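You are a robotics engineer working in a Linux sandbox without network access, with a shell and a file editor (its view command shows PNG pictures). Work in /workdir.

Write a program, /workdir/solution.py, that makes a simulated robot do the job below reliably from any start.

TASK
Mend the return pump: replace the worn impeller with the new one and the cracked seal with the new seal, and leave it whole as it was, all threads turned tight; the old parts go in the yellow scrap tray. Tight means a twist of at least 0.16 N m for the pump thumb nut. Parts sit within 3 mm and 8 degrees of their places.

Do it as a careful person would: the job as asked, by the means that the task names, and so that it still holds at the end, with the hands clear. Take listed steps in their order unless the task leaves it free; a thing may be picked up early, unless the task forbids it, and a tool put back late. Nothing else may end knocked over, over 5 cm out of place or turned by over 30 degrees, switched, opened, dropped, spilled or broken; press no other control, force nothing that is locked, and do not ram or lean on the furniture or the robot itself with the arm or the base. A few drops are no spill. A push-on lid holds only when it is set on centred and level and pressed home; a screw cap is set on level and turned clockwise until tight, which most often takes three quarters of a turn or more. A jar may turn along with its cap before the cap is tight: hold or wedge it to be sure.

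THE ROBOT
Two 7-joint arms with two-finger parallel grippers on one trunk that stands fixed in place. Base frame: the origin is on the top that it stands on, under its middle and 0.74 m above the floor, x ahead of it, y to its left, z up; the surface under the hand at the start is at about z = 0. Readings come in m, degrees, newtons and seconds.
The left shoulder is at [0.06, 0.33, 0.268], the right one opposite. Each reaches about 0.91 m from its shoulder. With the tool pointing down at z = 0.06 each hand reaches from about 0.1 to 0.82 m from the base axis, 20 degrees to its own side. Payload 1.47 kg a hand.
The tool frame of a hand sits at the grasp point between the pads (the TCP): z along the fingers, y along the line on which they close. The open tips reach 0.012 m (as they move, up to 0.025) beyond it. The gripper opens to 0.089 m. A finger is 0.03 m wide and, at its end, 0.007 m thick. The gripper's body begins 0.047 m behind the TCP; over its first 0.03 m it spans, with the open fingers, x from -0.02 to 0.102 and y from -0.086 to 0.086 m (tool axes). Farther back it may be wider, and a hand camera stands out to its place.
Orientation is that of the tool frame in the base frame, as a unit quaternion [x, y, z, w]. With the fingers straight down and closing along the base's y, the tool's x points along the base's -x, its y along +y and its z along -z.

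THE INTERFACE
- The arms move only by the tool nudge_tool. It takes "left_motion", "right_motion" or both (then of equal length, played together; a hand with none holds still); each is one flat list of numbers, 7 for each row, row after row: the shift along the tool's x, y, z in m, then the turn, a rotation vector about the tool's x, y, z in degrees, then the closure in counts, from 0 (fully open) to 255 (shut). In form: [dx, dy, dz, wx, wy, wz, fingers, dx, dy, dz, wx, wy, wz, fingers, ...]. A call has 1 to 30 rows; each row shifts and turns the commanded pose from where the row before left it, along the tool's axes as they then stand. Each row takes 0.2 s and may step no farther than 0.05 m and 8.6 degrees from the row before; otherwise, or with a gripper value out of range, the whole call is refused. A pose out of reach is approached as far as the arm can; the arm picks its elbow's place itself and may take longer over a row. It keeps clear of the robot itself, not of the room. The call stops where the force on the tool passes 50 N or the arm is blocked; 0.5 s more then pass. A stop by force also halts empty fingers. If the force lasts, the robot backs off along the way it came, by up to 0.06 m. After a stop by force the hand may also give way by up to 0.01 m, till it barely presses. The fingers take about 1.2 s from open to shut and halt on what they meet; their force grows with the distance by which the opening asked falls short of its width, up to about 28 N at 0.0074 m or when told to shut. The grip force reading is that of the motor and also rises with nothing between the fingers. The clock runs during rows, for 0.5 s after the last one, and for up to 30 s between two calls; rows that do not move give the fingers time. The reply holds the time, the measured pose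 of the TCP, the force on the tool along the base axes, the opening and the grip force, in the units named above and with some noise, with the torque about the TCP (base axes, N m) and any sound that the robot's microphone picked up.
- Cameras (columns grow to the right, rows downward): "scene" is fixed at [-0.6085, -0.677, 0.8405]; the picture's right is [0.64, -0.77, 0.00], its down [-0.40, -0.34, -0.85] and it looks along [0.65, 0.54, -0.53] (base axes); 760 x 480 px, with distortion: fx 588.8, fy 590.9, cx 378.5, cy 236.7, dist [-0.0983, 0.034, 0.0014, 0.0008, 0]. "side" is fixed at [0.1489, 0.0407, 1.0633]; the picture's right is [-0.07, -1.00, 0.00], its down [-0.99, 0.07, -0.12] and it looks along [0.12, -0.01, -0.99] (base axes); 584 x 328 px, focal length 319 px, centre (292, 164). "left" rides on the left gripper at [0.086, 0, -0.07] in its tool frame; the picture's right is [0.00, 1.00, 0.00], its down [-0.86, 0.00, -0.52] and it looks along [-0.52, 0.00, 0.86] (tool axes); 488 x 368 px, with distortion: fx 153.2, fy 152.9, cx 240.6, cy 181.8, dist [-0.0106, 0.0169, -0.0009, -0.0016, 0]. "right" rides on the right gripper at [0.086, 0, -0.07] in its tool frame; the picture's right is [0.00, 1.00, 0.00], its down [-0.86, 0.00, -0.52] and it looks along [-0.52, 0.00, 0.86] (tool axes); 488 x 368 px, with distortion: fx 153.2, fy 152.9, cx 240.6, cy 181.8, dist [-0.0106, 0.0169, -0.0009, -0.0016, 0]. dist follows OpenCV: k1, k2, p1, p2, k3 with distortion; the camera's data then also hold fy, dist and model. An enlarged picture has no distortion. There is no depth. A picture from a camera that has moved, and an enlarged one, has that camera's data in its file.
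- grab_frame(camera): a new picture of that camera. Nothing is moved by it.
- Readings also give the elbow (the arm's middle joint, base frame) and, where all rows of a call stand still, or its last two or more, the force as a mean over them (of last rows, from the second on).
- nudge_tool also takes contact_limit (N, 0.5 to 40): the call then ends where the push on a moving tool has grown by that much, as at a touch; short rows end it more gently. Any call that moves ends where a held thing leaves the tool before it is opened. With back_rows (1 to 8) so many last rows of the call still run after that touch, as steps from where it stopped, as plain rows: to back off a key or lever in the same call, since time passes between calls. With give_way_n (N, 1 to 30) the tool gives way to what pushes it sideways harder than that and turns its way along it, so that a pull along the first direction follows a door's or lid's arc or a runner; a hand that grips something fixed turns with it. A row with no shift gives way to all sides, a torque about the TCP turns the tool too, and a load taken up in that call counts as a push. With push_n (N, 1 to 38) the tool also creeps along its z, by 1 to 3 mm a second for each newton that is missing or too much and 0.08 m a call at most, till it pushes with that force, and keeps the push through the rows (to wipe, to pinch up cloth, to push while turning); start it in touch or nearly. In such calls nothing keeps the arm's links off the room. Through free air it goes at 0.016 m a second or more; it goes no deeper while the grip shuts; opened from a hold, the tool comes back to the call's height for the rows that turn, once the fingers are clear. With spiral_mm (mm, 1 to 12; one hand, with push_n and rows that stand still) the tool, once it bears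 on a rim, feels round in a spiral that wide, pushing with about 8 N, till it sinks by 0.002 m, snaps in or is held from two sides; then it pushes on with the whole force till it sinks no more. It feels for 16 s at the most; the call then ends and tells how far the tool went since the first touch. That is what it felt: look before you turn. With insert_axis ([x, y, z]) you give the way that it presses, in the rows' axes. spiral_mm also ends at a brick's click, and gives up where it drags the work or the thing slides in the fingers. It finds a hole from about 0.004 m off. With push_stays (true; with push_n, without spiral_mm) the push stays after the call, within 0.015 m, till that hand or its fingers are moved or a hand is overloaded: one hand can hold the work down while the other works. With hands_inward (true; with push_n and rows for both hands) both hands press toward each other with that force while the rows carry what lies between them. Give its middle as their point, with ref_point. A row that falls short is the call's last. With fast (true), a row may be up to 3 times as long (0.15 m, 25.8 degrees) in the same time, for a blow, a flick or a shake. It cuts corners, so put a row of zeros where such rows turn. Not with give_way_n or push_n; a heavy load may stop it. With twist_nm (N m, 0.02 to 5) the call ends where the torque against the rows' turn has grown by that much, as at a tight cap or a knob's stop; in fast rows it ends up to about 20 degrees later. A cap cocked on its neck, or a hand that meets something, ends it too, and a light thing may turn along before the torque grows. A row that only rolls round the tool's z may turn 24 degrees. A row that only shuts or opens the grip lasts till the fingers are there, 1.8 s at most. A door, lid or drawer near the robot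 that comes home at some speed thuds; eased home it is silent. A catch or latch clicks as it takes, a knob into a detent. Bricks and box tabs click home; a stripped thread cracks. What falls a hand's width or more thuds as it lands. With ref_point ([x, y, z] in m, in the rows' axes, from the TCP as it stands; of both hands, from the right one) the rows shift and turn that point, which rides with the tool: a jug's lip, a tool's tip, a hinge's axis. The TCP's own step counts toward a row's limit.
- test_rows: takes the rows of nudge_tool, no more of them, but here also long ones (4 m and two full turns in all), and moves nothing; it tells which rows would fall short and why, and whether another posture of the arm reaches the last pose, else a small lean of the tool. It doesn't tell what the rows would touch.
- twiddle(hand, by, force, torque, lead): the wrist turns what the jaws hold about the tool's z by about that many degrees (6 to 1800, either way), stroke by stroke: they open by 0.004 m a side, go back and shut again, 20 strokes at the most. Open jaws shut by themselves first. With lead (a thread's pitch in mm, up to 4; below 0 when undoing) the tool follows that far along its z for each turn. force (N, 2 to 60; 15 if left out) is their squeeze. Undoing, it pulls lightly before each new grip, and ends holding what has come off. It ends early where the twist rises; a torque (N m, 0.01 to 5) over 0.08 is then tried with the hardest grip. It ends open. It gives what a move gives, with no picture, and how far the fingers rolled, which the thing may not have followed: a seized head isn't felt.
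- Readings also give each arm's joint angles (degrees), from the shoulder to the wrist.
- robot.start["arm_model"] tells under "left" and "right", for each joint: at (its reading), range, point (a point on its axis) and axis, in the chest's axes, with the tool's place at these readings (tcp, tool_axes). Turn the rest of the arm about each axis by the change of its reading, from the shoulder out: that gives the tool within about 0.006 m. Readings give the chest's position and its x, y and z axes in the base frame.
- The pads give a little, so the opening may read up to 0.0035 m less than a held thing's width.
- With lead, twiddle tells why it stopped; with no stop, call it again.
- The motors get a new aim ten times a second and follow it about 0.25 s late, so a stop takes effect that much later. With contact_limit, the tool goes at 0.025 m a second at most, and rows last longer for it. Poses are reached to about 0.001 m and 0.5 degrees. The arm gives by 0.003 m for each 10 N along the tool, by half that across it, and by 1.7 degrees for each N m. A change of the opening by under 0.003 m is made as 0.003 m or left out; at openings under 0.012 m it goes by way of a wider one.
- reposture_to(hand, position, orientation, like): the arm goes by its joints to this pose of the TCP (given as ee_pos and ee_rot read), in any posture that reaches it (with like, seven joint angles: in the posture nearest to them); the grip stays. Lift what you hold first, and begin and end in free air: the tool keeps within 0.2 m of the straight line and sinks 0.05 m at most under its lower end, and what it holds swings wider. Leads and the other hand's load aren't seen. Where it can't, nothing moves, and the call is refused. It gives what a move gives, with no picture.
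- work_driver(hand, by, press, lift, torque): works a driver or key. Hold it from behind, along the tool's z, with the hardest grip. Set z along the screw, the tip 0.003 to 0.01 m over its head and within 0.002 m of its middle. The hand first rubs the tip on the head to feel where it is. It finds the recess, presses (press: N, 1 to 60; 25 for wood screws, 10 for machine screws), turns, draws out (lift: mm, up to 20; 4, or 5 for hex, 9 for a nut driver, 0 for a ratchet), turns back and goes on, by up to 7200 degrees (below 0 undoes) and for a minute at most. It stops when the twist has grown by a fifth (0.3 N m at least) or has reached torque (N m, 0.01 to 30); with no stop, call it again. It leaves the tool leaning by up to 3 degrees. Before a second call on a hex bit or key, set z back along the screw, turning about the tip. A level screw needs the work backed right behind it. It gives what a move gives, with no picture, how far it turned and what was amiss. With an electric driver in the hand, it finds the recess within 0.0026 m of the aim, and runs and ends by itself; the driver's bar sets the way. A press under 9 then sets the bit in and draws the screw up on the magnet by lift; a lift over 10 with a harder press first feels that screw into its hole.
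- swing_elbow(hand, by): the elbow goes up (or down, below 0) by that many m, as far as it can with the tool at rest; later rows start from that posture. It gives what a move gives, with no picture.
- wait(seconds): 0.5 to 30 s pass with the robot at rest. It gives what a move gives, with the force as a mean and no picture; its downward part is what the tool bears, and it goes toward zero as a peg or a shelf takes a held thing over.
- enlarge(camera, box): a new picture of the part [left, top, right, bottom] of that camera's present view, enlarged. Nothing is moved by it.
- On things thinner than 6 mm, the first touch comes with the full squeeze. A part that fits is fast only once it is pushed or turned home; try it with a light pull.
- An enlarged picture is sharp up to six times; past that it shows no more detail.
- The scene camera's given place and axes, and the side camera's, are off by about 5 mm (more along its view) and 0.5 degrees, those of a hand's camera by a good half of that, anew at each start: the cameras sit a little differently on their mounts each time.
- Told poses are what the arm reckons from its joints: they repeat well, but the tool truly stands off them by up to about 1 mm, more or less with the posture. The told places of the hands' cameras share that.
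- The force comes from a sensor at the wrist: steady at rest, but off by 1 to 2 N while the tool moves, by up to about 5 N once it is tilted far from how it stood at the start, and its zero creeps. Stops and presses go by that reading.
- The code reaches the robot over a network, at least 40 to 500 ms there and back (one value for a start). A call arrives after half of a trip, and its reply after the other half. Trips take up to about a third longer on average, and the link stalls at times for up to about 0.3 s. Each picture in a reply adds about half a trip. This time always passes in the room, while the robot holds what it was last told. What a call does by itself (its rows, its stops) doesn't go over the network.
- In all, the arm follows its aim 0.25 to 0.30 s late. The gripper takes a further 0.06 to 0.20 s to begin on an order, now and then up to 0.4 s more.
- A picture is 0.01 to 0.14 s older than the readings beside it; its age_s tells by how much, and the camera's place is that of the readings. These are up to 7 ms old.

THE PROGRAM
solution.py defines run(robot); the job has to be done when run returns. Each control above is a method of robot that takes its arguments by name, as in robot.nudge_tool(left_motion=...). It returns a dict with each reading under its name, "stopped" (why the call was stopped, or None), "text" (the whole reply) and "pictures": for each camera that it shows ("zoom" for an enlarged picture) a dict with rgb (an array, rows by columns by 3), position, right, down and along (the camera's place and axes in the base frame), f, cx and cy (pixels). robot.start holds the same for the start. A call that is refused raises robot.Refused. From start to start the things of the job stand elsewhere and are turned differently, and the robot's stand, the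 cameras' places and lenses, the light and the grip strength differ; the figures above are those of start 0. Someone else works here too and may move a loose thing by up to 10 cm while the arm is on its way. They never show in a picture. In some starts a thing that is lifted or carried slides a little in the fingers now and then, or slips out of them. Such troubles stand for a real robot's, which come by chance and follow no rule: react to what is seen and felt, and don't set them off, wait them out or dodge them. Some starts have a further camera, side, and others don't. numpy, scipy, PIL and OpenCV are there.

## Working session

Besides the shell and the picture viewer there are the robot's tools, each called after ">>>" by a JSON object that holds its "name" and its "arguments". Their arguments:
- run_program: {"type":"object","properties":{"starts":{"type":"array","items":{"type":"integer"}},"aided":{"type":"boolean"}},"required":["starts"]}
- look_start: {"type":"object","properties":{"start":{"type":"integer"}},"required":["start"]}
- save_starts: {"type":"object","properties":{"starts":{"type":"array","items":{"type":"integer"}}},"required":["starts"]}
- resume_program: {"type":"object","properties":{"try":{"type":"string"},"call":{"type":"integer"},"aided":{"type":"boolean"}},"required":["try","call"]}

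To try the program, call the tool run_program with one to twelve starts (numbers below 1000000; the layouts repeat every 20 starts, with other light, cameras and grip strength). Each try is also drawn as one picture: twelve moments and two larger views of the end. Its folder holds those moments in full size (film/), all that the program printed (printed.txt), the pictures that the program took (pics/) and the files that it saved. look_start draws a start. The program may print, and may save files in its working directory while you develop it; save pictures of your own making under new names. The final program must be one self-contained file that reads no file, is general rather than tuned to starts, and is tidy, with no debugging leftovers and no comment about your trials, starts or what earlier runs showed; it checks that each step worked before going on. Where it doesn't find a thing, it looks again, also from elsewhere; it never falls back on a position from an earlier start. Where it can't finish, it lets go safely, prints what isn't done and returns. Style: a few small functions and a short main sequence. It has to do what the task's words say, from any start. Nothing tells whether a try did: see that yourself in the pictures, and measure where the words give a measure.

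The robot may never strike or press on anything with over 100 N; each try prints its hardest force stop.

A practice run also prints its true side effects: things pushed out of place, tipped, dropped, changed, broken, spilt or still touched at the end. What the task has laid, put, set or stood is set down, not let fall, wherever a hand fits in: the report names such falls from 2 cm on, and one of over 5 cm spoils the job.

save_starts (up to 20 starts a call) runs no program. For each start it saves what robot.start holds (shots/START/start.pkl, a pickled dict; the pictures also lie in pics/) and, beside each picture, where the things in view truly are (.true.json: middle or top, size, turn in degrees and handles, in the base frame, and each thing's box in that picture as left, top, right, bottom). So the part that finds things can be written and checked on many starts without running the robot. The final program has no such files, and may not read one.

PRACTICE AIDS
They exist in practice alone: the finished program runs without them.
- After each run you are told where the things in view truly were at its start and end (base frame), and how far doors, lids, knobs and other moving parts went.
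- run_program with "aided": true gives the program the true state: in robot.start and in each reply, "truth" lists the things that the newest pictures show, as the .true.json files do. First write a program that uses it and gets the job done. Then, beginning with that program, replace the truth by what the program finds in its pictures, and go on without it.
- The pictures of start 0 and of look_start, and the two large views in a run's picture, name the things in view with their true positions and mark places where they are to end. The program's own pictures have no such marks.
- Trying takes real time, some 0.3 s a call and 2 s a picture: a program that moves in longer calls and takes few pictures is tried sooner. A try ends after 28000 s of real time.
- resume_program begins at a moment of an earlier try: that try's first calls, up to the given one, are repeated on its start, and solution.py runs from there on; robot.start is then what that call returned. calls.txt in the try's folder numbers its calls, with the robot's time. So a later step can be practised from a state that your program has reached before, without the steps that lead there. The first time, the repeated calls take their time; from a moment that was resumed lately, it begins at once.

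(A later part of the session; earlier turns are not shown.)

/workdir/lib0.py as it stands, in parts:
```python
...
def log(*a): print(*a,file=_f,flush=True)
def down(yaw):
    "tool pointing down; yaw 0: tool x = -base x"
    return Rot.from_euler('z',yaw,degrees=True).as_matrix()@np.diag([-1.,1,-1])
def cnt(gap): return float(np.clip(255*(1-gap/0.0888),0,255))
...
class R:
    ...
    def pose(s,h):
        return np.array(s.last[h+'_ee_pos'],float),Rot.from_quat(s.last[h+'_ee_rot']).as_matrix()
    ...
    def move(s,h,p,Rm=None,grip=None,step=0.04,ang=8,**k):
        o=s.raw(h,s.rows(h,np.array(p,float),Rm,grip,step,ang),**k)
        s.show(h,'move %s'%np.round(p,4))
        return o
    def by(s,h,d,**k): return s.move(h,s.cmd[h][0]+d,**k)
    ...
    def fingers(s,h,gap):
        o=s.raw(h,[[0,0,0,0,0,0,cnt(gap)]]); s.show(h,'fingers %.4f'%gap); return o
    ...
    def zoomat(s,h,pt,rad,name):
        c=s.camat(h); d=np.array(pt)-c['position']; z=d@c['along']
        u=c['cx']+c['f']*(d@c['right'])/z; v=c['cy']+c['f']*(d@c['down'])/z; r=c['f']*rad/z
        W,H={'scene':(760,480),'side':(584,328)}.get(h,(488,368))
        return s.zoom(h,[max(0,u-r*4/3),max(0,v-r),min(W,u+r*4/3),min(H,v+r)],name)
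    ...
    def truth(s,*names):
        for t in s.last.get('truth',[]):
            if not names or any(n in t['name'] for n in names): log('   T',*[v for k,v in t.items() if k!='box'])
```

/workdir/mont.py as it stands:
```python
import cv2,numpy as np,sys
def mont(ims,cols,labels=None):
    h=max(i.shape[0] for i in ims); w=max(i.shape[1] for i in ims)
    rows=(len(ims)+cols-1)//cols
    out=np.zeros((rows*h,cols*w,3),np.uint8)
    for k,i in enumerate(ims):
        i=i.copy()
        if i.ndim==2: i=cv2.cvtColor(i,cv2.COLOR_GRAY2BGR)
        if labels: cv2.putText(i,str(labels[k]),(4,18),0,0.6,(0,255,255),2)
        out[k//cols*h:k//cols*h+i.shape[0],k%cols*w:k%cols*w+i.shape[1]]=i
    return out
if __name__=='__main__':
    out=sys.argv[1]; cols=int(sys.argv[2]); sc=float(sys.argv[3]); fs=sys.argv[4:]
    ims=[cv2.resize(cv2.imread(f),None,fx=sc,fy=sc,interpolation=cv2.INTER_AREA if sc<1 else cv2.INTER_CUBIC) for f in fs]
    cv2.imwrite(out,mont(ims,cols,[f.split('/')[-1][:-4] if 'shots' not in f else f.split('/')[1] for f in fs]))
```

View /workdir/v/a.png

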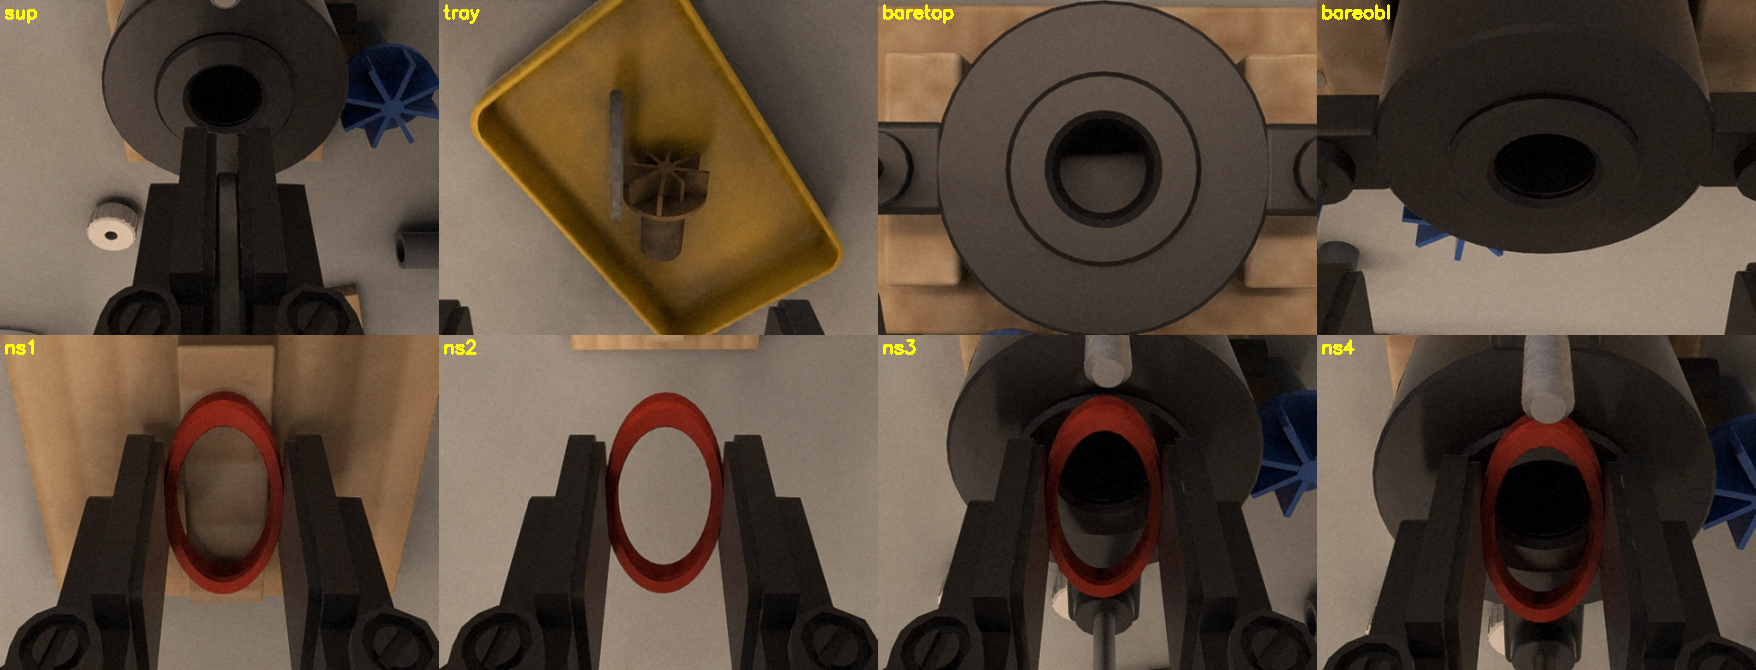

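```bash
cd /workdir; cat > geo.py <<'E'
import numpy as np, cv2, pickle
def load(f): return pickle.load(open(f,'rb'))
def proj(c,P):
    d=np.asarray(P,float)-c['position']; z=d@c['along']
    x=(d@c['right'])/z; y=(d@c['down'])/z
    if 'dist' in c:
        k1,k2,p1,p2,k3=c['dist']; r=x*x+y*y; g=1+k1*r+k2*r*r+k3*r**3
        x,y=x*g+2*p1*x*y+p2*(r+2*x*x), y*g+p1*(r+2*y*y)+2*p2*x*y
    return np.stack([c['cx']+c['f']*x,c['cy']+c.get('fy',c['f'])*y],-1)
def ortho(c,cen,half,res):
    g=np.arange(-half,half,res); X,Y=np.meshgrid(-g,-g,indexing='ij')
    uv=proj(c,np.stack([cen[0]+X,cen[1]+Y,np.full_like(X,cen[2])],-1)).astype(np.float32)
    return cv2.remap(c['rgb'],uv[...,0],uv[...,1],cv2.INTER_LINEAR)
E
python3 - <<'E'
from geo import *
from scipy.ndimage import map_coordinates
def prof(f,z,cen):
    c=load(f); g=c['rgb'].astype(float).mean(2)
    a=np.linspace(0,2*np.pi,90,endpoint=False); r=np.arange(0,0.038,0.0001)
    best=None
    for dx in np.arange(-.005,.005,.0002):
      for dy in np.arange(-.005,.005,.0002):
        P=np.stack([cen[0]+dx+r[:,None]*np.cos(a),cen[1]+dy+r[:,None]*np.sin(a),np.full((len(r),90),z)],-1)
        uv=proj(c,P); v=np.median(map_coordinates(g,[uv[...,1],uv[...,0]],order=1),1)
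        s=(np.diff(v)**2).sum()
        if best is None or s>best[0]: best=(s,dx,dy,v)
    d=np.diff(best[3]); print(f,'offset',np.round(best[1:3],4))
    print([(round(r[i]*1000+.05,2),round(d[i],1)) for i in range(1,len(d)-1) if abs(d[i])>1 and abs(d[i])>=abs(d[i-1]) and abs(d[i])>abs(d[i+1])])
np.set_printoptions(legacy='1.25')
prof('runs/009_start0/baretop.pkl',0.081,(0.21,-0.03))
prof('runs/007_start0/intop2.pkl',0.083,(0.21,-0.03))
prof('runs/006_start0/covtop.pkl',0.133,(0.21,-0.03))
E
cat > body.py <<'E'
def run(robot):
    r=R(robot); h='right'
    r.move(h,[0.273,-0.354,0.2],down(0))
    r.fingers(h,0.066)
    r.move(h,[0.273,-0.354,0.08],down(-78))
    r.move(h,[0.273,-0.354,0.037],down(-78))
    for g in (0.053,0.052,0.051,0.049,0.045,0.04):
        r.fingers(h,g); r.by(h,[0,0,0.01]); r.truth('new seal'); r.zoomat(h,[0.273,-0.354,0.03],0.035,'n%d'%(g*1000)); r.by(h,[0,0,-0.01]); r.fingers(h,0.062)
    r.move(h,[0.273,-0.354,0.2],down(-78))
    r.fingers(h,0.060)
    r.move(h,[0.21,-0.03,0.18],down(-90))
    r.move(h,[0.21,-0.03,0.106],down(-90))
    r.move(h,[0.21,-0.03,0.09],step=0.002,contact_limit=2.5)
    r.by(h,[0,0,0.001])
    r.fingers(h,0.0525); r.truth('crack')
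    for i in range(6):
        r.by(h,[0,0,0.001]); r.truth('crack')
    r.zoomat(h,[0.21,-0.03,0.085],0.035,'o1')
E
cat lib0.py body.py > solution.py
```

```text
runs/009_start0/baretop.pkl offset [0.0002 0.0006]
[(0.35, 1.2), (1.55, -1.2), (2.65, -1.2), (3.15, -1.3), (5.85, -1.6), (6.85, -1.1), (7.35, -1.3), (8.95, -7.0), (10.75, 4.7), (12.45, 15.6), (19.25, 1.4), (19.65, -14.6), (20.65, 11.0), (21.15, -2.3), (21.35, 1.1), (22.45, 1.1), (22.75, -1.5), (24.05, 1.4), (24.35, -1.3), (26.95, 1.2), (28.15, -1.3), (31.75, -1.2), (32.25, 1.1), (32.55, -1.8), (32.85, -1.3), (33.45, 1.0), (34.45, 1.0), (34.95, -8.7), (35.65, 14.2), (36.15, -2.1), (36.65, -1.8), (37.25, -1.3)]
runs/007_start0/intop2.pkl offset [-0.      0.0006]
[(1.65, -1.1), (2.45, -1.0), (4.35, -1.5), (4.85, -1.5), (5.35, 1.0), (5.55, -1.2), (5.85, -1.0), (7.25, -1.8), (8.05, -1.6), (8.95, -6.9), (10.65, 4.1), (12.35, 15.9), (14.25, 1.0), (16.25, 1.3), (17.15, 1.2), (18.05, -1.1), (18.85, 1.1), (19.35, -18.0), (20.35, 8.3), (20.85, -3.3), (21.25, 19.2), (21.75, -1.1), (22.25, 7.8), (25.75, -1.1), (26.25, -5.3), (26.75, 2.3), (27.25, -10.4), (28.25, 1.1), (28.85, 1.0), (30.65, 1.3), (30.85, -1.1), (34.55, -9.3), (35.25, 15.8), (35.75, -1.1), (36.05, 1.6), (36.25, -1.0), (36.55, -2.6), (36.75, -1.1), (37.75, 1.3)]
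runs/006_start0/covtop.pkl offset [0.0006 0.0008]
[(8.25, -1.3), (10.05, -1.1), (11.35, 1.1), (12.15, -12.0), (12.45, -6.7), (12.95, 1.2), (14.15, -1.0), (14.45, 1.2), (14.95, 2.8), (15.25, 2.8), (16.45, 1.1), (17.65, 1.5), (17.95, 1.3), (19.35, 1.0), (19.75, 1.2), (20.85, 1.2), (22.05, 1.1), (22.55, -1.1), (22.95, 1.7), (23.35, -10.1), (24.45, -1.4), (24.75, -10.1), (25.35, -10.4), (25.85, 16.5), (26.95, 1.8), (27.35, 1.4), (27.65, 1.1), (27.85, 1.6), (28.25, 2.4), (29.25, 2.3), (30.15, 1.1), (30.35, 3.2), (31.25, -1.2), (31.75, -1.3), (32.05, 1.3), (32.35, -1.5), (33.35, -1.1), (34.45, 1.5), (35.15, 1.4), (36.05, 1.2), (36.85, -1.6), (37.45, -1.4)]
```

>>> {"name": "resume_program", "arguments": {"try": "007_start0", "call": 192, "aided": true}}

```text
start 0: the program ran to its end; ended at 353 s after 48 calls; force stops 0; side effects: none; picture: runs/010_start0/film.png
truly, at the start (base frame, m): new seal middle [0.273, -0.354, 0.02], turned -78.0 degrees; new impeller middle [0.27, -0.054, 0.026], turned -58.0 degrees; pump cover middle [0.197, -0.03, 0.108], turned -90.0 degrees; pump thumb nut middle [0.21, 0.018, 0.118], turned -90.0 degrees; pump thumb nut middle [0.21, -0.078, 0.118], turned -90.0 degrees; svc scrap top [0.188, 0.192, 0.004], turned -54.0 degrees; pump leaflet middle [0.561, 0.042, 0.133], turned -99.0 degrees; spares board middle [0.264, -0.315, 0.016], turned -78.0 degrees
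truly, at the end (base frame, m): new seal middle [0.274, -0.354, 0.02], turned -76.0 degrees; new impeller middle [0.27, -0.054, 0.026], turned -58.0 degrees; pump cover middle [0.348, -0.17, 0.025], turned -90.0 degrees; pump thumb nut middle [0.15, -0.161, 0.009], turned 0.0 degrees; pump thumb nut middle [0.201, -0.16, 0.009], turned -8.0 degrees; worn impeller middle [0.185, 0.179, 0.02], turned -134.0 degrees; cracked seal middle [0.211, -0.03, 0.081], turned -90.0 degrees; svc scrap top [0.188, 0.192, 0.004], turned -54.0 degrees; yellow scrap tray middle [0.188, 0.192, 0.015], turned -54.0 degrees; spares board middle [0.264, -0.315, 0.016], turned -78.0 degrees; pump leaflet middle [0.561, 0.042, 0.133], turned -99.0 degrees
```

```bash
cd /workdir; cat > lg <<'E'
#!/bin/bash
D=${1:-$(ls -d runs/*|tail -1)}; echo $D; sed 's/ M \[[^]]*\]//; s/ q \[[^]]*\]//; s/\[0.054, 0.054, 0.005\]//;s/ t .*//; s/^move \[[^]]*\]/mv/' $D/log.txt | cut -c1-130
E
chmod +x lg; ./lg; D=$(ls -d runs/*|tail -1); rm v/a.png; python3 mont.py v/a.png 4 0.8 $D/{n52,n49,n40,o1}.png
```

```text
runs/010_start0
mv r [0.2729, -0.3549, 0.2004] yaw 0 F [0.3, -0.5, -0.8] gap 0.0597 0.1
fingers 0.0660 r [0.2729, -0.3547, 0.2004] yaw 0 F [0.1, -0.3, -0.5] gap 0.0657 0.1
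mv r [0.2729, -0.3548, 0.0804] yaw -78 F [-0.2, -0.2, -0.9] gap 0.0657 0.1
mv r [0.2736, -0.3545, 0.0374] yaw -78 F [0.4, -0.2, -0.3] gap 0.0657 0.1
fingers 0.0530 r [0.2736, -0.3548, 0.0373] yaw -78 F [-0.1, -0.3, -0.2] gap 0.0528 0.7
mv r [0.2735, -0.3545, 0.0475] yaw -78 F [0.2, -0.3, -0.2] gap 0.0531 1.3
   T new seal [0.273, -0.354, 0.029]  -78.0 0 [0.026, 0.032]
mv r [0.2735, -0.3549, 0.0372] yaw -78 F [0.8, -0.2, -0.3] gap 0.0528 0.4
fingers 0.0620 r [0.2734, -0.3548, 0.0371] yaw -78 F [0.6, -0.6, -0.4] gap 0.0621 0.0
fingers 0.0520 r [0.2734, -0.3548, 0.0371] yaw -78 F [0.5, -0.7, -0.6] gap 0.0525 0.9
mv r [0.2734, -0.3548, 0.0478] yaw -78 F [0.3, -0.7, -1.0] gap 0.0525 0.7
   T new seal [0.273, -0.354, 0.027]  -77.0 0 [0.025, 0.03]
mv r [0.2733, -0.3548, 0.0375] yaw -78 F [0.3, -0.6, -0.3] gap 0.0519 0.0
fingers 0.0620 r [0.2733, -0.3548, 0.0374] yaw -78 F [0.2, -0.4, -0.1] gap 0.0621 0.0
fingers 0.0510 r [0.2733, -0.3548, 0.0374] yaw -78 F [0.3, -0.6, -0.4] gap 0.0513 0.2
mv r [0.273, -0.3548, 0.0474] yaw -78 F [0.1, -0.7, -0.7] gap 0.0516 0.7
   T new seal [0.273, -0.354, 0.026]  -77.0 0 [0.023, 0.028]
mv r [0.2734, -0.3549, 0.0373] yaw -78 F [-0.2, -0.4, -0.2] gap 0.0513 0.1
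fingers 0.0620 r [0.2732, -0.3549, 0.0373] yaw -78 F [0.4, -0.6, -0.4] gap 0.0621 0.1
fingers 0.0490 r [0.2732, -0.3549, 0.0374] yaw -78 F [0.3, -0.8, -0.5] gap 0.0495 0.7
mv r [0.2737, -0.3545, 0.0478] yaw -78 F [0.1, -0.5, -0.5] gap 0.0495 0.4
   T new seal [0.273, -0.354, 0.026]  -76.0 0 [0.023, 0.029]
mv r [0.2733, -0.3545, 0.0378] yaw -78 F [0.3, -0.5, 0.0] gap 0.0492 0.1
fingers 0.0620 r [0.2732, -0.3545, 0.0375] yaw -78 F [0.2, -0.6, -0.2] gap 0.0621 0.1
fingers 0.0450 r [0.2732, -0.3545, 0.0376] yaw -78 F [0.3, -0.5, -0.1] gap 0.0459 0.7
mv r [0.2734, -0.3546, 0.0473] yaw -78 F [-0.1, -0.4, -0.4] gap 0.0447 0.0
   T new seal [0.274, -0.354, 0.02]  -76.0 0 [0.017, 0.022]
mv r [0.2746, -0.3546, 0.0448] yaw -78 F [-2.1, -0.2, 21.0] gap 0.0471 5.1
fingers 0.0620 r [0.2747, -0.3546, 0.0455] yaw -78 F [0.2, -0.7, -0.4] gap 0.0624 0.1
fingers 0.0400 r [0.275, -0.3549, 0.046] yaw -78 F [0.1, -0.8, 1.5] gap 0.0408 0.3
mv r [0.2734, -0.3547, 0.047] yaw -78 F [-0.2, -0.3, -0.2] gap 0.0405 0.1
   T new seal [0.274, -0.354, 0.02]  -76.0 0 [0.017, 0.022]
mv r [0.274, -0.3547, 0.0458] yaw -78 F [-4.9, 0.8, 25.5] gap 0.0417 6.5
fingers 0.0620 r [0.2738, -0.3545, 0.0462] yaw -78 F [0.3, -0.6, -0.4] gap 0.0624 0.0
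mv r [0.2723, -0.3532, 0.1917] yaw -78 F [0.3, -0.9, -0.6] gap 0.0624 0.0
fingers 0.0600 r [0.2724, -0.3532, 0.1916] yaw -78 F [0.2, -0.7, -0.9] gap 0.0591 0.0
mv r [0.2103, -0.0302, 0.1785] yaw -90 F [0.1, -0.7, -0.4] gap 0.0591 0.0
mv r [0.2102, -0.0302, 0.1064] yaw -90 F [0.3, -0.6, -0.7] gap 0.0591 0.0
mv r [0.2102, -0.0304, 0.0995] yaw -90 F [0.5, -1.2, 0.4] gap 0.0591 0.4
mv r [0.2104, -0.0307, 0.1003] yaw -90 F [0.4, -0.3, -0.4] gap 0.0591 0.1
fingers 0.0525 r [0.2103, -0.0307, 0.1004] yaw -90 F [-0.7, -0.8, 0.1] gap 0.054 3.8
   T cracked seal [0.21, -0.03, 0.081]  -90.0 0 [0.078, 0.083]
mv r [0.2102, -0.0309, 0.1006] yaw -90 F [0.3, -0.6, -0.7] gap 0.054 4.6
   T cracked seal [0.21, -0.03, 0.081]  -90.0 0 [0.078, 0.083]
mv r [0.2103, -0.0302, 0.1028] yaw -90 F [0.2, -0.6, -0.8] gap 0.0528 0.7
   T cracked seal [0.21, -0.03, 0.082]  -90.0 1 [0.079, 0.084]
mv r [0.2102, -0.0302, 0.1037] yaw -90 F [-0.1, -0.5, -0.8] gap 0.0525 0.5
   T cracked seal [0.21, -0.03, 0.082]  -90.0 1 [0.079, 0.085]
mv r [0.2098, -0.03, 0.1045] yaw -90 F [-0.3, -0.6, 1.8] gap 0.0525 1.4
   T cracked seal [0.21, -0.03, 0.081]  -90.0 1 [0.078, 0.084]
mv r [0.2104, -0.0306, 0.1047] yaw -90 F [-1.4, 0.6, 0.0] gap 0.0525 0.6
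   T cracked seal [0.21, -0.03, 0.081]  -90.0 1 [0.078, 0.084]
mv r [0.2103, -0.0305, 0.1055] yaw -90 F [0.1, -0.6, -0.4] gap 0.0525 0.1
   T cracked seal [0.211, -0.03, 0.081]  -90.0 1 [0.078, 0.084]
```

View /workdir/v/a.png

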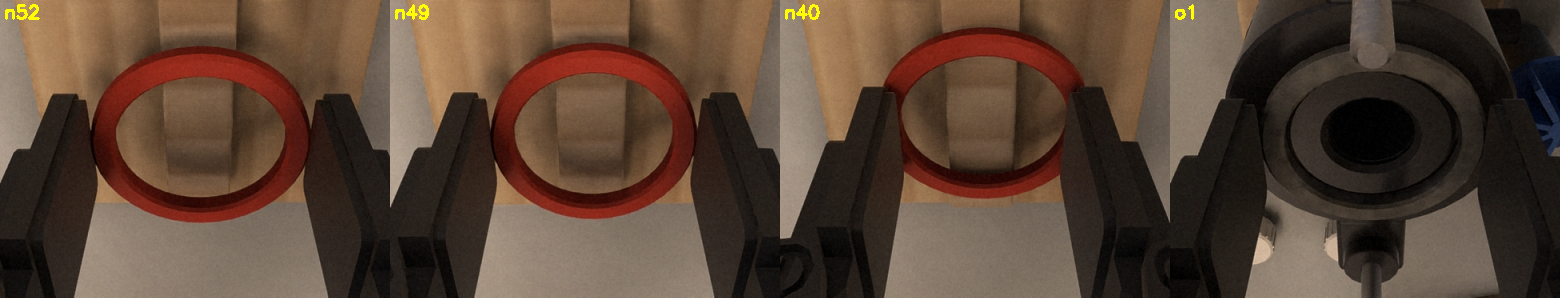

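```bash
cd /workdir; cat > body.py <<'E'
def ydir(yaw): return down(yaw)[:,1]
def run(robot):
    r=R(robot); h='right'
    c=np.array([0.21,-0.03,0])
    r.fingers(h,0.022)
    p=c+0.0208*ydir(-90)
    r.move(h,p+[0,0,0.18],down(-90))
    r.move(h,p+[0,0,0.112])
    r.move(h,p+[0,0,0.10],step=0.002,contact_limit=2.5)
    r.zoomat(h,c+[0,0,0.08],0.035,'w0')
    r.fingers(h,0.0); r.truth('crack')
    r.zoomat(h,c+[0,0,0.08],0.035,'w1')
    for i in range(4):
        r.by(h,[0,0,0.002]); r.truth('crack')
    r.by(h,[0,0,0.06]); r.truth('crack'); r.zoomat(h,c+[0,0,0.14],0.035,'w2')
    r.move(h,[0.18,0.235,0.2],down(-90)); r.truth('crack')
    r.move(h,[0.18,0.235,0.05]);
    r.move(h,[0.18,0.235,0.02],step=0.002,contact_limit=2.5); r.truth('crack')
    r.fingers(h,0.02); r.by(h,[0,0,0.15]); r.truth('crack')
    r.move(h,[0.21,-0.03,0.2],down(0))
    n=np.array([0.273,-0.354,0]); p=n+0.0208*ydir(-78)
    r.move(h,p+[0,0,0.2],down(0))
    r.fingers(h,0.022)
    r.move(h,p+[0,0,0.08],down(-78))
    r.move(h,p+[0,0,0.05])
    r.move(h,p+[0,0,0.03],step=0.002,contact_limit=2.5); r.zoomat(h,n+[0,0,0.02],0.035,'w3')
    r.move(h,p+[0,0,0.0443])
    r.fingers(h,0.0); r.truth('new seal'); r.zoomat(h,n+[0,0,0.02],0.035,'w4')
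    r.by(h,[0,0,0.01]); r.truth('new seal')
    r.by(h,[0,0,0.12]); r.truth('new seal')
    p=c+0.0208*ydir(-90)
    r.move(h,p+[0,0,0.18],down(-90))
    r.move(h,p+[0,0,0.113]); r.truth('new seal');r.zoomat(h,c+[0,0,0.08],0.035,'w5')
    r.move(h,p+[0,0,0.10],step=0.002,contact_limit=3); r.truth('new seal');r.zoomat(h,c+[0,0,0.08],0.035,'w6')
    r.fingers(h,0.02); r.by(h,[0,0,0.02]); r.truth('new seal');r.zoomat(h,c+[0,0,0.08],0.035,'w7')
E
cat lib0.py body.py > solution.py
```

```text
(no output)
```

>>> {"name": "resume_program", "arguments": {"try": "007_start0", "call": 192, "aided": true}}

```text
start 0: the program ran to its end; ended at 351 s after 38 calls; force stops 0; side effects: none; picture: runs/011_start0/film.png
truly, at the start (base frame, m): new seal middle [0.273, -0.354, 0.02], turned -78.0 degrees; new impeller middle [0.27, -0.054, 0.026], turned -58.0 degrees; pump cover middle [0.197, -0.03, 0.108], turned -90.0 degrees; pump thumb nut middle [0.21, 0.018, 0.118], turned -90.0 degrees; pump thumb nut middle [0.21, -0.078, 0.118], turned -90.0 degrees; svc scrap top [0.188, 0.192, 0.004], turned -54.0 degrees; pump leaflet middle [0.561, 0.042, 0.133], turned -99.0 degrees; spares board middle [0.264, -0.315, 0.016], turned -78.0 degrees
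truly, at the end (base frame, m): new seal middle [0.21, -0.029, 0.086], turned -90.0 degrees; new impeller middle [0.27, -0.054, 0.026], turned -58.0 degrees; pump cover middle [0.348, -0.17, 0.025], turned -90.0 degrees; pump thumb nut middle [0.15, -0.161, 0.009], turned 0.0 degrees; worn impeller middle [0.18, 0.18, 0.02], turned -135.0 degrees; cracked seal middle [0.21, -0.03, 0.081], turned -90.0 degrees; svc scrap top [0.183, 0.193, 0.004], turned -51.0 degrees; yellow scrap tray middle [0.183, 0.193, 0.015], turned -51.0 degrees; spares board middle [0.264, -0.315, 0.016], turned -78.0 degrees; pump leaflet middle [0.561, 0.042, 0.133], turned -99.0 degrees
```

```bash
cd /workdir; ./lg; D=$(ls -d runs/*|tail -1); rm v/a.png; python3 mont.py v/a.png 4 0.8 $D/w?.png
```

```text
runs/011_start0
fingers 0.0220 r [0.2089, -0.0295, 0.2008] yaw 0 F [0.2, -0.4, -0.7] gap 0.0216 0.0
mv r [0.2317, -0.0308, 0.1803] yaw -90 F [0.3, -1.0, -0.9] gap 0.0216 0.0
mv r [0.2309, -0.0305, 0.112] yaw -90 F [-0.1, -0.4, -0.4] gap 0.0216 0.0
mv r [0.2311, -0.03, 0.1064] yaw -90 F [-0.3, -0.4, 0.1] gap 0.0216 0.5
fingers 0.0000 r [0.2315, -0.0299, 0.1075] yaw -90 F [0.1, -0.2, 0.2] gap 0.0 22.5
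   T cracked seal [0.21, -0.03, 0.081]  -90.0 0 [0.078, 0.083]
mv r [0.2315, -0.0299, 0.1096] yaw -90 F [0.4, -0.1, -0.4] gap 0.0 23.2
   T cracked seal [0.21, -0.03, 0.081]  -90.0 0 [0.078, 0.083]
mv r [0.2315, -0.0297, 0.1116] yaw -90 F [0.3, -0.5, -0.1] gap 0.0 22.6
   T cracked seal [0.21, -0.03, 0.081]  -90.0 0 [0.078, 0.083]
mv r [0.2313, -0.0297, 0.1137] yaw -90 F [0.2, -0.6, -0.1] gap 0.0 22.8
   T cracked seal [0.21, -0.03, 0.081]  -90.0 0 [0.078, 0.083]
mv r [0.2314, -0.0297, 0.1157] yaw -90 F [0.1, -0.8, -0.2] gap 0.0 22.9
   T cracked seal [0.21, -0.03, 0.081]  -90.0 0 [0.078, 0.083]
mv r [0.2309, -0.0296, 0.1755] yaw -90 F [0.6, -0.3, -0.5] gap 0.0 22.8
   T cracked seal [0.21, -0.03, 0.081]  -90.0 0 [0.078, 0.083]
mv r [0.1805, 0.2354, 0.1988] yaw -90 F [0.3, -0.4, -0.5] gap 0.0 22.3
   T cracked seal [0.21, -0.03, 0.081]  -90.0 0 [0.078, 0.083]
mv r [0.1803, 0.2351, 0.051] yaw -90 F [0.1, -0.7, -0.4] gap 0.0 22.6
mv r [0.18, 0.2346, 0.0284] yaw -90 F [0.3, -0.5, 0.2] gap 0.0 23.0
   T cracked seal [0.21, -0.03, 0.081]  -90.0 0 [0.078, 0.083]
fingers 0.0200 r [0.1801, 0.2348, 0.0294] yaw -90 F [0.3, -0.2, 2.1] gap 0.0195 0.0
mv r [0.1802, 0.233, 0.1787] yaw -90 F [0.0, -1.6, -0.3] gap 0.0201 0.1
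   T cracked seal [0.21, -0.03, 0.081]  -90.0 0 [0.078, 0.083]
mv r [0.2098, -0.0311, 0.1987] yaw -0 F [0.6, -0.3, -0.8] gap 0.0201 0.0
mv r [0.2933, -0.3491, 0.1997] yaw -0 F [0.2, -0.3, -0.5] gap 0.0201 0.0
fingers 0.0220 r [0.2934, -0.3492, 0.1995] yaw -0 F [0.1, -0.3, -0.1] gap 0.0231 0.0
mv r [0.2937, -0.3495, 0.0793] yaw -78 F [0.2, -1.0, -0.1] gap 0.0231 0.1
mv r [0.2935, -0.3492, 0.0494] yaw -78 F [0.3, -0.3, -0.4] gap 0.0231 0.1
mv r [0.2933, -0.3488, 0.0423] yaw -78 F [0.2, -0.5, 0.1] gap 0.0231 0.6
mv r [0.2937, -0.3501, 0.0443] yaw -78 F [-0.3, -0.8, -0.2] gap 0.0231 0.1
fingers 0.0000 r [0.2936, -0.35, 0.0445] yaw -78 F [-0.2, -0.3, 0.3] gap 0.0117 27.4
   T new seal [0.273, -0.354, 0.02]  -78.0 1 [0.017, 0.022]
mv r [0.2933, -0.3502, 0.054] yaw -78 F [0.1, -0.2, -0.6] gap 0.0117 28.2
   T new seal [0.273, -0.355, 0.029]  -78.0 1 [0.026, 0.032]
mv r [0.2927, -0.3503, 0.174] yaw -78 F [0.1, -0.4, -0.6] gap 0.0117 27.8
   T new seal [0.272, -0.355, 0.149]  -78.0 1 [0.146, 0.152]
mv r [0.2316, -0.031, 0.1798] yaw -90 F [0.2, -0.6, -0.6] gap 0.0117 27.6
mv r [0.2307, -0.0282, 0.1133] yaw -90 F [0.0, -0.5, -0.8] gap 0.0117 27.8
   T new seal [0.209, -0.028, 0.088]  -90.0 1 [0.085, 0.091]
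mv r [0.2306, -0.0286, 0.1107] yaw -90 F [0.3, -0.3, 0.0] gap 0.0111 28.4
   T new seal [0.209, -0.029, 0.086]  -90.0 0 [0.083, 0.088]
fingers 0.0200 r [0.2306, -0.0287, 0.1106] yaw -90 F [0.5, -0.5, -0.3] gap 0.0204 0.1
mv r [0.2305, -0.0294, 0.1301] yaw -90 F [0.2, -0.6, -0.7] gap 0.0204 0.1
   T new seal [0.21, -0.029, 0.086]  -90.0 0 [0.083, 0.088]
```

View /workdir/v/a.png

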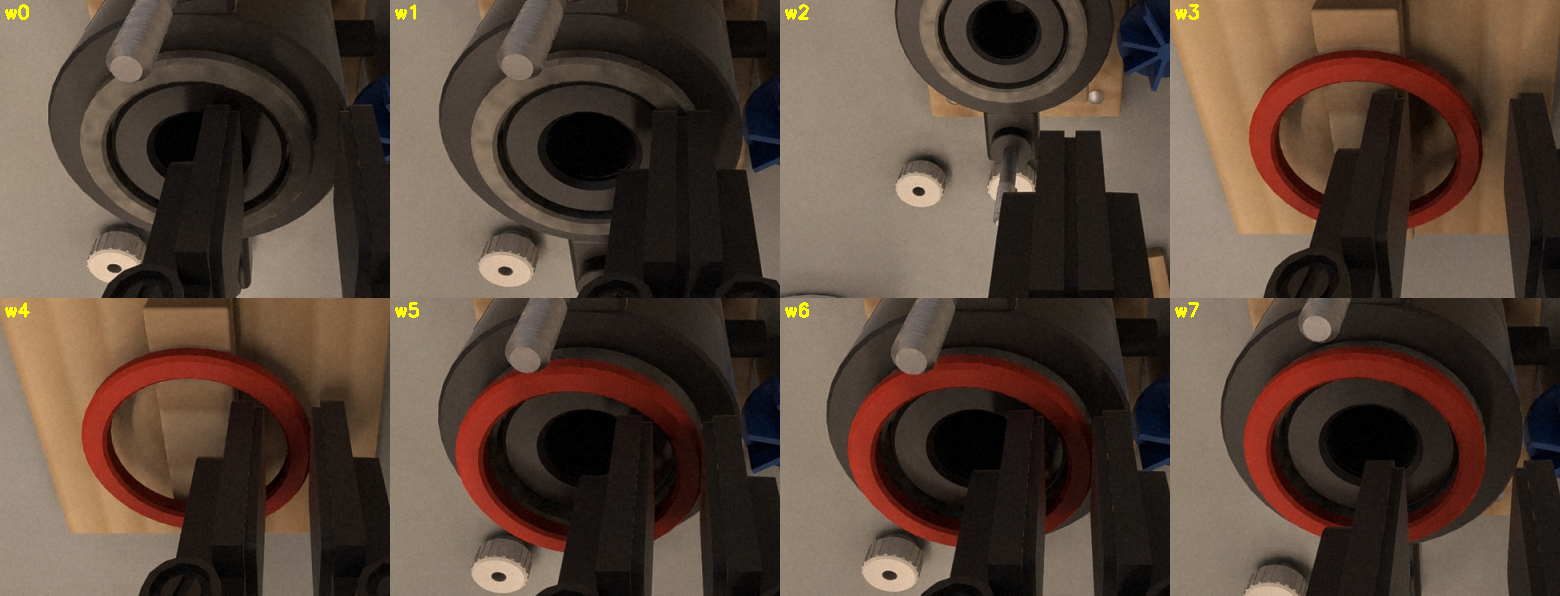

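```bash
cd /workdir; cat > body.py <<'E'
import os
def run(robot):
    r=R(robot); h='right'
    rg=np.random.default_rng(int.from_bytes(os.urandom(4),'little'))
    c=np.array([0.21,-0.03,0])+[*rg.uniform(-.0007,.0007,2),0]
    r.fingers(h,0.060)
    r.move(h,c+[0,0,0.14],down(-90))
    r.move(h,c+[0,0,0.104])
    r.move(h,c+[0,0,0.09],step=0.002,contact_limit=2.5)
    r.by(h,[0,0,0.0012])
    o=r.fingers(h,0.0); print(np.round(c,4),o[h+'_ee_pos'],o[h+'_force'])
    o=r.by(h,[0,0,0.045],step=0.05)
    r.zoomat(h,c+[0,0,0.125],0.035,'w2'); r.truth('crack')
    r.move(h,[0.25,-0.1,0.2])
    o=r.last
    print(o[h+'_finger_gap'],[(t['centre'],t['tilt']) for t in o['truth'] if 'crack' in t['name']])
E
cat lib0.py body.py > solution.py
```

```text
(no output)
```

>>> {"name": "resume_program", "arguments": {"try": "007_start0", "call": 192, "aided": true}}

```text
start 0: the program ran to its end; ended at 314 s after 9 calls; force stops 0; side effects: none; picture: runs/012_start0/film.png
truly, at the start (base frame, m): new seal middle [0.273, -0.354, 0.02], turned -78.0 degrees; new impeller middle [0.27, -0.054, 0.026], turned -58.0 degrees; pump cover middle [0.197, -0.03, 0.108], turned -90.0 degrees; pump thumb nut middle [0.21, 0.018, 0.118], turned -90.0 degrees; pump thumb nut middle [0.21, -0.078, 0.118], turned -90.0 degrees; svc scrap top [0.188, 0.192, 0.004], turned -54.0 degrees; pump leaflet middle [0.561, 0.042, 0.133], turned -99.0 degrees; spares board middle [0.264, -0.315, 0.016], turned -78.0 degrees
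truly, at the end (base frame, m): new seal middle [0.273, -0.354, 0.02], turned -78.0 degrees; new impeller middle [0.27, -0.054, 0.026], turned -58.0 degrees; pump cover middle [0.348, -0.17, 0.025], turned -90.0 degrees; pump thumb nut middle [0.15, -0.161, 0.009], turned 0.0 degrees; pump thumb nut middle [0.201, -0.16, 0.009], turned -8.0 degrees; worn impeller middle [0.185, 0.179, 0.02], turned -134.0 degrees; cracked seal middle [0.209, -0.03, 0.081], turned -90.0 degrees; svc scrap top [0.188, 0.192, 0.004], turned -54.0 degrees; spares board middle [0.264, -0.315, 0.016], turned -78.0 degrees; pump leaflet middle [0.561, 0.042, 0.133], turned -99.0 degrees; yellow scrap tray middle [0.188, 0.192, 0.015], turned -54.0 degrees
[ 0.2096 -0.0303  0.    ] [0.2098, -0.0303, 0.1007] [0.3, -0.6, -0.3]
0.0 [([0.209, -0.03, 0.081], 1)]
```

>>> {"name": "resume_program", "arguments": {"try": "007_start0", "call": 192, "aided": true}}

```text
start 0: the program ran to its end; ended at 313 s after 9 calls; force stops 0; side effects: none; picture: runs/013_start0/film.png
truly, at the start (base frame, m): new seal middle [0.273, -0.354, 0.02], turned -78.0 degrees; new impeller middle [0.27, -0.054, 0.026], turned -58.0 degrees; pump cover middle [0.197, -0.03, 0.108], turned -90.0 degrees; pump thumb nut middle [0.21, 0.018, 0.118], turned -90.0 degrees; pump thumb nut middle [0.21, -0.078, 0.118], turned -90.0 degrees; svc scrap top [0.188, 0.192, 0.004], turned -54.0 degrees; pump leaflet middle [0.561, 0.042, 0.133], turned -99.0 degrees; spares board middle [0.264, -0.315, 0.016], turned -78.0 degrees
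truly, at the end (base frame, m): new seal middle [0.273, -0.354, 0.02], turned -78.0 degrees; new impeller middle [0.27, -0.054, 0.026], turned -58.0 degrees; pump cover middle [0.348, -0.17, 0.025], turned -90.0 degrees; pump thumb nut middle [0.15, -0.161, 0.009], turned 0.0 degrees; pump thumb nut middle [0.201, -0.16, 0.009], turned -8.0 degrees; worn impeller middle [0.185, 0.179, 0.02], turned -134.0 degrees; cracked seal middle [0.209, -0.03, 0.081], turned -90.0 degrees; svc scrap top [0.188, 0.192, 0.004], turned -54.0 degrees; spares board middle [0.264, -0.315, 0.016], turned -78.0 degrees; yellow scrap tray middle [0.188, 0.192, 0.015], turned -54.0 degrees; pump leaflet middle [0.561, 0.042, 0.133], turned -99.0 degrees
[ 0.2094 -0.0305  0.    ] [0.2096, -0.0306, 0.1005] [0.0, -0.3, -0.2]
0.0 [([0.209, -0.03, 0.081], 2)]
```

>>> {"name": "resume_program", "arguments": {"try": "007_start0", "call": 192, "aided": true}}

```text
start 0: the program ran to its end; ended at 314 s after 9 calls; force stops 1, the hardest at 136 N; side effects: svc seal old was dropped, not set down; cracked seal was let fall 13 cm into its place; picture: runs/014_start0/film.png
truly, at the start (base frame, m): new seal middle [0.273, -0.354, 0.02], turned -78.0 degrees; new impeller middle [0.27, -0.054, 0.026], turned -58.0 degrees; pump cover middle [0.197, -0.03, 0.108], turned -90.0 degrees; pump thumb nut middle [0.21, 0.018, 0.118], turned -90.0 degrees; pump thumb nut middle [0.21, -0.078, 0.118], turned -90.0 degrees; svc scrap top [0.188, 0.192, 0.004], turned -54.0 degrees; pump leaflet middle [0.561, 0.042, 0.133], turned -99.0 degrees; spares board middle [0.264, -0.315, 0.016], turned -78.0 degrees
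truly, at the end (base frame, m): new seal middle [0.273, -0.354, 0.02], turned -78.0 degrees; new impeller middle [0.27, -0.054, 0.026], turned -58.0 degrees; pump cover middle [0.348, -0.17, 0.025], turned -90.0 degrees; pump thumb nut middle [0.15, -0.161, 0.009], turned 0.0 degrees; pump thumb nut middle [0.201, -0.16, 0.009], turned -8.0 degrees; worn impeller middle [0.185, 0.179, 0.02], turned -134.0 degrees; cracked seal middle [0.217, 0.216, 0.025], turned 87.0 degrees; svc scrap top [0.188, 0.192, 0.004], turned -54.0 degrees; spares board middle [0.264, -0.315, 0.016], turned -78.0 degrees; yellow scrap tray middle [0.188, 0.192, 0.015], turned -54.0 degrees; pump leaflet middle [0.561, 0.042, 0.133], turned -99.0 degrees
[ 0.2095 -0.0306  0.    ] [0.2095, -0.0311, 0.1006] [0.0, -0.1, -0.4]
0.0 [([0.217, 0.216, 0.025], 47)]
```

```bash
cd /workdir; cat > body.py <<'E'
def trial(r,h,tx,pre,gap,r0=0.021,g0=0.018,tag='a'):
    c=np.array([0.21,-0.03,0.081])
    Rm=down(-90)@Rot.from_euler('x',tx,degrees=True).as_matrix()
    y=down(-90)[:,1]
    tip=c+r0*y
    p=tip-Rm[:,2]*0.0253
    r.move(h,p+[0,0,0.008],Rm,grip=cnt(g0)); r.fingers(h,g0)
    r.move(h,p-[0,0,0.006],step=0.002,contact_limit=2.5)
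    z0=r.pose(h)[0][2]-p[2]
    if pre: r.by(h,[0,0,-pre*0.0003])
    f0=r.last[h+'_force']
    o=r.fingers(h,gap); g1=o[h+'_finger_gap']; z1=r.pose(h)[0][2]-p[2]; f1=o[h+'_force']
    o=r.by(h,[0,0,0.008+pre*0.0003],step=0.004); r.zoomat(h,c+[0,0,0.005],0.035,tag)
    t=[(t['centre'],t['tilt']) for t in r.last['truth'] if 'crack' in t['name']]
    print('tx',tx,'pre',pre,'gap',gap,'touch %.4f'%z0,f0,'closed %.4f'%z1,g1,f1,'lifted',o[h+'_finger_gap'],t)
    if o[h+'_finger_gap']>gap+0.002:
        r.by(h,[0,0,-0.010],step=0.002,contact_limit=2.5); r.fingers(h,g0); r.by(h,[0,0,0.01])
        r.zoomat(h,c+[0,0,0.005],0.035,tag+'b')
        print('   back',[(t['centre'],t['tilt']) for t in r.last['truth'] if 'crack' in t['name']])
def run(robot):
    r=R(robot); h='right'
    r.fingers(h,0.018)
    r.move(h,[0.231,-0.03,0.14],down(-90))
    for i,a in enumerate([(0,10,0),(7,0,0),(7,8,0),(10,5,0),(4,8,0),(7,5,0.008),(14,5,0)]): trial(r,h,*a,tag='t%d'%i)
E
cat lib0.py body.py > solution.py
```

```text
(no output)
```

>>> {"name": "resume_program", "arguments": {"try": "007_start0", "call": 192, "aided": true}}

```text
start 0: the program ran to its end; ended at 374 s after 70 calls; force stops 0; side effects: none; picture: runs/015_start0/film.png
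truly, at the start (base frame, m): new seal middle [0.273, -0.354, 0.02], turned -78.0 degrees; new impeller middle [0.27, -0.054, 0.026], turned -58.0 degrees; pump cover middle [0.197, -0.03, 0.108], turned -90.0 degrees; pump thumb nut middle [0.21, 0.018, 0.118], turned -90.0 degrees; pump thumb nut middle [0.21, -0.078, 0.118], turned -90.0 degrees; svc scrap top [0.188, 0.192, 0.004], turned -54.0 degrees; pump leaflet middle [0.561, 0.042, 0.133], turned -99.0 degrees; spares board middle [0.264, -0.315, 0.016], turned -78.0 degrees
truly, at the end (base frame, m): new seal middle [0.273, -0.354, 0.02], turned -78.0 degrees; new impeller middle [0.27, -0.054, 0.026], turned -58.0 degrees; pump cover middle [0.348, -0.17, 0.025], turned -90.0 degrees; pump thumb nut middle [0.15, -0.161, 0.009], turned 0.0 degrees; worn impeller middle [0.185, 0.179, 0.02], turned -134.0 degrees; cracked seal middle [0.209, -0.03, 0.081], turned -90.0 degrees; svc scrap top [0.188, 0.192, 0.004], turned -54.0 degrees; yellow scrap tray middle [0.188, 0.192, 0.015], turned -54.0 degrees; spares board middle [0.264, -0.315, 0.016], turned -78.0 degrees; pump leaflet middle [0.561, 0.042, 0.133], turned -99.0 degrees
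tx 0 pre 10 gap 0 touch 0.0000 [-0.8, -4.2, 7.4] closed 0.0001 0.0105 [-2.3, -1.9, 7.3] lifted 0.0 [([0.21, -0.03, 0.081], 0)]
tx 7 pre 0 gap 0 touch -0.0013 [0.0, -0.3, 0.0] closed -0.0011 0.0117 [-1.5, -0.5, 0.4] lifted 0.0111 [([0.21, -0.03, 0.088], 1)]
   back [([0.21, -0.03, 0.081], 1)]
tx 7 pre 8 gap 0 touch -0.0013 [-0.3, -3.1, 4.8] closed -0.0011 0.012 [-4.5, -3.1, 9.0] lifted 0.0117 [([0.21, -0.03, 0.088], 1)]
   back [([0.21, -0.03, 0.081], 1)]
tx 10 pre 5 gap 0 touch -0.0005 [-0.4, -1.5, 2.6] closed -0.0012 0.012 [-0.2, -1.4, 2.6] lifted 0.0117 [([0.211, -0.03, 0.09], 1)]
   back [([0.21, -0.03, 0.081], 1)]
tx 4 pre 8 gap 0 touch -0.0007 [-0.5, -2.9, 5.2] closed -0.0007 0.0117 [-3.2, -2.3, 6.0] lifted 0.0117 [([0.209, -0.03, 0.089], 1)]
   back [([0.209, -0.03, 0.081], 1)]
tx 7 pre 5 gap 0.008 touch -0.0012 [0.0, -1.4, 2.0] closed -0.0008 0.012 [-3.6, -2.4, 5.5] lifted 0.012 [([0.21, -0.03, 0.089], 2)]
   back [([0.21, -0.03, 0.081], 2)]
tx 14 pre 5 gap 0 touch 0.0006 [0.0, -1.7, 2.4] closed 0.0001 0.0108 [0.8, -0.7, 1.5] lifted 0.0 [([0.209, -0.03, 0.081], 0)]
```

```bash
cd /workdir; cat > body.py <<'E'
def wallpose(c,yaw):
    Rm=down(yaw)@Rot.from_euler('x',7,degrees=True).as_matrix()
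    return np.array(c)+0.021*down(yaw)[:,1]-Rm[:,2]*0.0253,Rm
U=np.array([0,0,1.])
def run(robot):
    r=R(robot); h='right'
    r.fingers(h,0.018)
    p,Rm=wallpose([0.21,-0.03,0.080],-90)
    r.move(h,p+0.05*U,Rm); r.move(h,p+0.006*U); r.move(h,p-0.006*U,step=0.002,contact_limit=2.5); r.by(h,-0.001*U)
    r.fingers(h,0); r.by(h,0.008*U,step=0.004); r.by(h,0.08*U)
    q,_=wallpose([0.165,0.22,0.006],-90)
    r.move(h,[q[0],q[1],0.19]); r.move(h,q+0.03*U); r.move(h,q-0.005*U,step=0.002,contact_limit=2.5); r.fingers(h,0.018); r.by(h,0.15*U); r.truth('crack')
    r.move(h,[0.21,-0.03,0.2],down(0))
    n,Rn=wallpose([0.273,-0.354,0.018],-78)
    r.move(h,[n[0],n[1],0.2],down(0)); r.move(h,n+0.03*U,Rn); r.move(h,n); r.fingers(h,0); r.by(h,0.14*U); r.truth('new seal')
    r.move(h,p+0.06*U,Rm); r.move(h,p+0.007*U); r.truth('new seal'); r.zoomat(h,[0.21,-0.03,0.08],0.035,'a0')
    t=[t for t in r.last['truth'] if t['name']=='new seal'][0]['centre']
    r.by(h,[0.21-t[0],-0.03-t[1],0])
    r.by(h,-0.012*U,step=0.002,contact_limit=3); r.truth('new seal'); r.zoomat(h,[0.21,-0.03,0.08],0.035,'a1')
    r.fingers(h,0.018); r.by(h,0.02*U); r.truth('new seal'); r.zoomat(h,[0.21,-0.03,0.08],0.035,'a2')
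    r.move(h,[0.21,-0.03,0.125],down(-90),grip=cnt(0.041)); r.move(h,[0.21,-0.03,0.1],step=0.002,contact_limit=12); r.truth('new seal')
    r.move(h,[0.21,-0.03,0.2])
    r.fingers(h,0.05)
    r.move(h,[0.27,-0.054,0.2],down(-58+67.5)); r.move(h,[0.27,-0.054,0.1]); r.zoomat(h,[0.27,-0.054,0.04],0.035,'a3')
    r.move(h,[0.27,-0.054,0.065],step=0.004,contact_limit=3); r.zoomat(h,[0.27,-0.054,0.04],0.035,'a4')
    r.fingers(h,0); r.truth('new imp'); r.by(h,0.14*U); r.truth('new imp')
    r.move(h,[0.21,-0.03,0.2],down(-90)); r.move(h,[0.21,-0.03,0.152]); r.truth('new imp'); r.zoomat(h,[0.21,-0.03,0.1],0.035,'a5')
    r.move(h,[0.21,-0.03,0.1],step=0.003,contact_limit=5); r.truth('new imp')
    r.fingers(h,0.05); r.move(h,[0.21,-0.03,0.2]); r.truth('new imp'); r.zoomat(h,[0.21,-0.03,0.09],0.035,'a6')
    r.move(h,[0.3607,-0.1698,0.2],down(0)); r.move(h,[0.3607,-0.1698,0.0591]); r.fingers(h,0); r.by(h,0.14*U)
    r.move(h,[0.21,-0.03,0.2]); r.move(h,[0.21,-0.03,0.185]); r.truth('cover'); r.zoomat(h,[0.21,-0.03,0.14],0.055,'a7')
    r.move(h,[0.21,-0.03,0.13],step=0.003,contact_limit=6); r.truth('cover')
    r.fingers(h,0.04); r.move(h,[0.21,-0.03,0.2]); r.truth('cover')
    r.move(h,[0.201,-0.16,0.2]); r.move(h,[0.201,-0.16,0.05],down(-90)); r.move(h,[0.201,-0.16,0.0305]); r.fingers(h,0); r.by(h,0.15*U)
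    r.move(h,[0.21,-0.078,0.18],down(0)); r.move(h,[0.21,-0.078,0.156]); r.truth('nut'); r.zoomat(h,[0.21,-0.078,0.125],0.02,'a8')
E
cat lib0.py body.py > solution.py
```

```text
(no output)
```

>>> {"name": "resume_program", "arguments": {"try": "007_start0", "call": 192, "aided": true}}

```text
start 0: the program ran to its end; ended at 399 s after 64 calls; force stops 1, the hardest at 70 N; side effects: cracked seal was let fall 2 cm into its place; picture: runs/016_start0/film.png
truly, at the start (base frame, m): new seal middle [0.273, -0.354, 0.02], turned -78.0 degrees; new impeller middle [0.27, -0.054, 0.026], turned -58.0 degrees; pump cover middle [0.197, -0.03, 0.108], turned -90.0 degrees; pump thumb nut middle [0.21, 0.018, 0.118], turned -90.0 degrees; pump thumb nut middle [0.21, -0.078, 0.118], turned -90.0 degrees; svc scrap top [0.188, 0.192, 0.004], turned -54.0 degrees; pump leaflet middle [0.561, 0.042, 0.133], turned -99.0 degrees; spares board middle [0.264, -0.315, 0.016], turned -78.0 degrees
truly, at the end (base frame, m): new seal middle [0.209, -0.031, 0.081], turned -89.0 degrees; new impeller middle [0.21, -0.03, 0.07], turned -157.0 degrees; pump cover middle [0.197, -0.029, 0.108], turned -90.0 degrees; pump thumb nut middle [0.15, -0.161, 0.009], turned 0.0 degrees; pump thumb nut middle [0.21, -0.164, 0.009], turned -19.0 degrees; worn impeller middle [0.236, 0.157, 0.019], turned -4.0 degrees; cracked seal middle [0.22, 0.163, 0.027], turned -59.0 degrees; svc scrap top [0.196, 0.193, 0.004], turned -58.0 degrees; spares board middle [0.264, -0.315, 0.016], turned -78.0 degrees; yellow scrap tray middle [0.196, 0.193, 0.015], turned -58.0 degrees; pump leaflet middle [0.561, 0.042, 0.133], turned -99.0 degrees
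```

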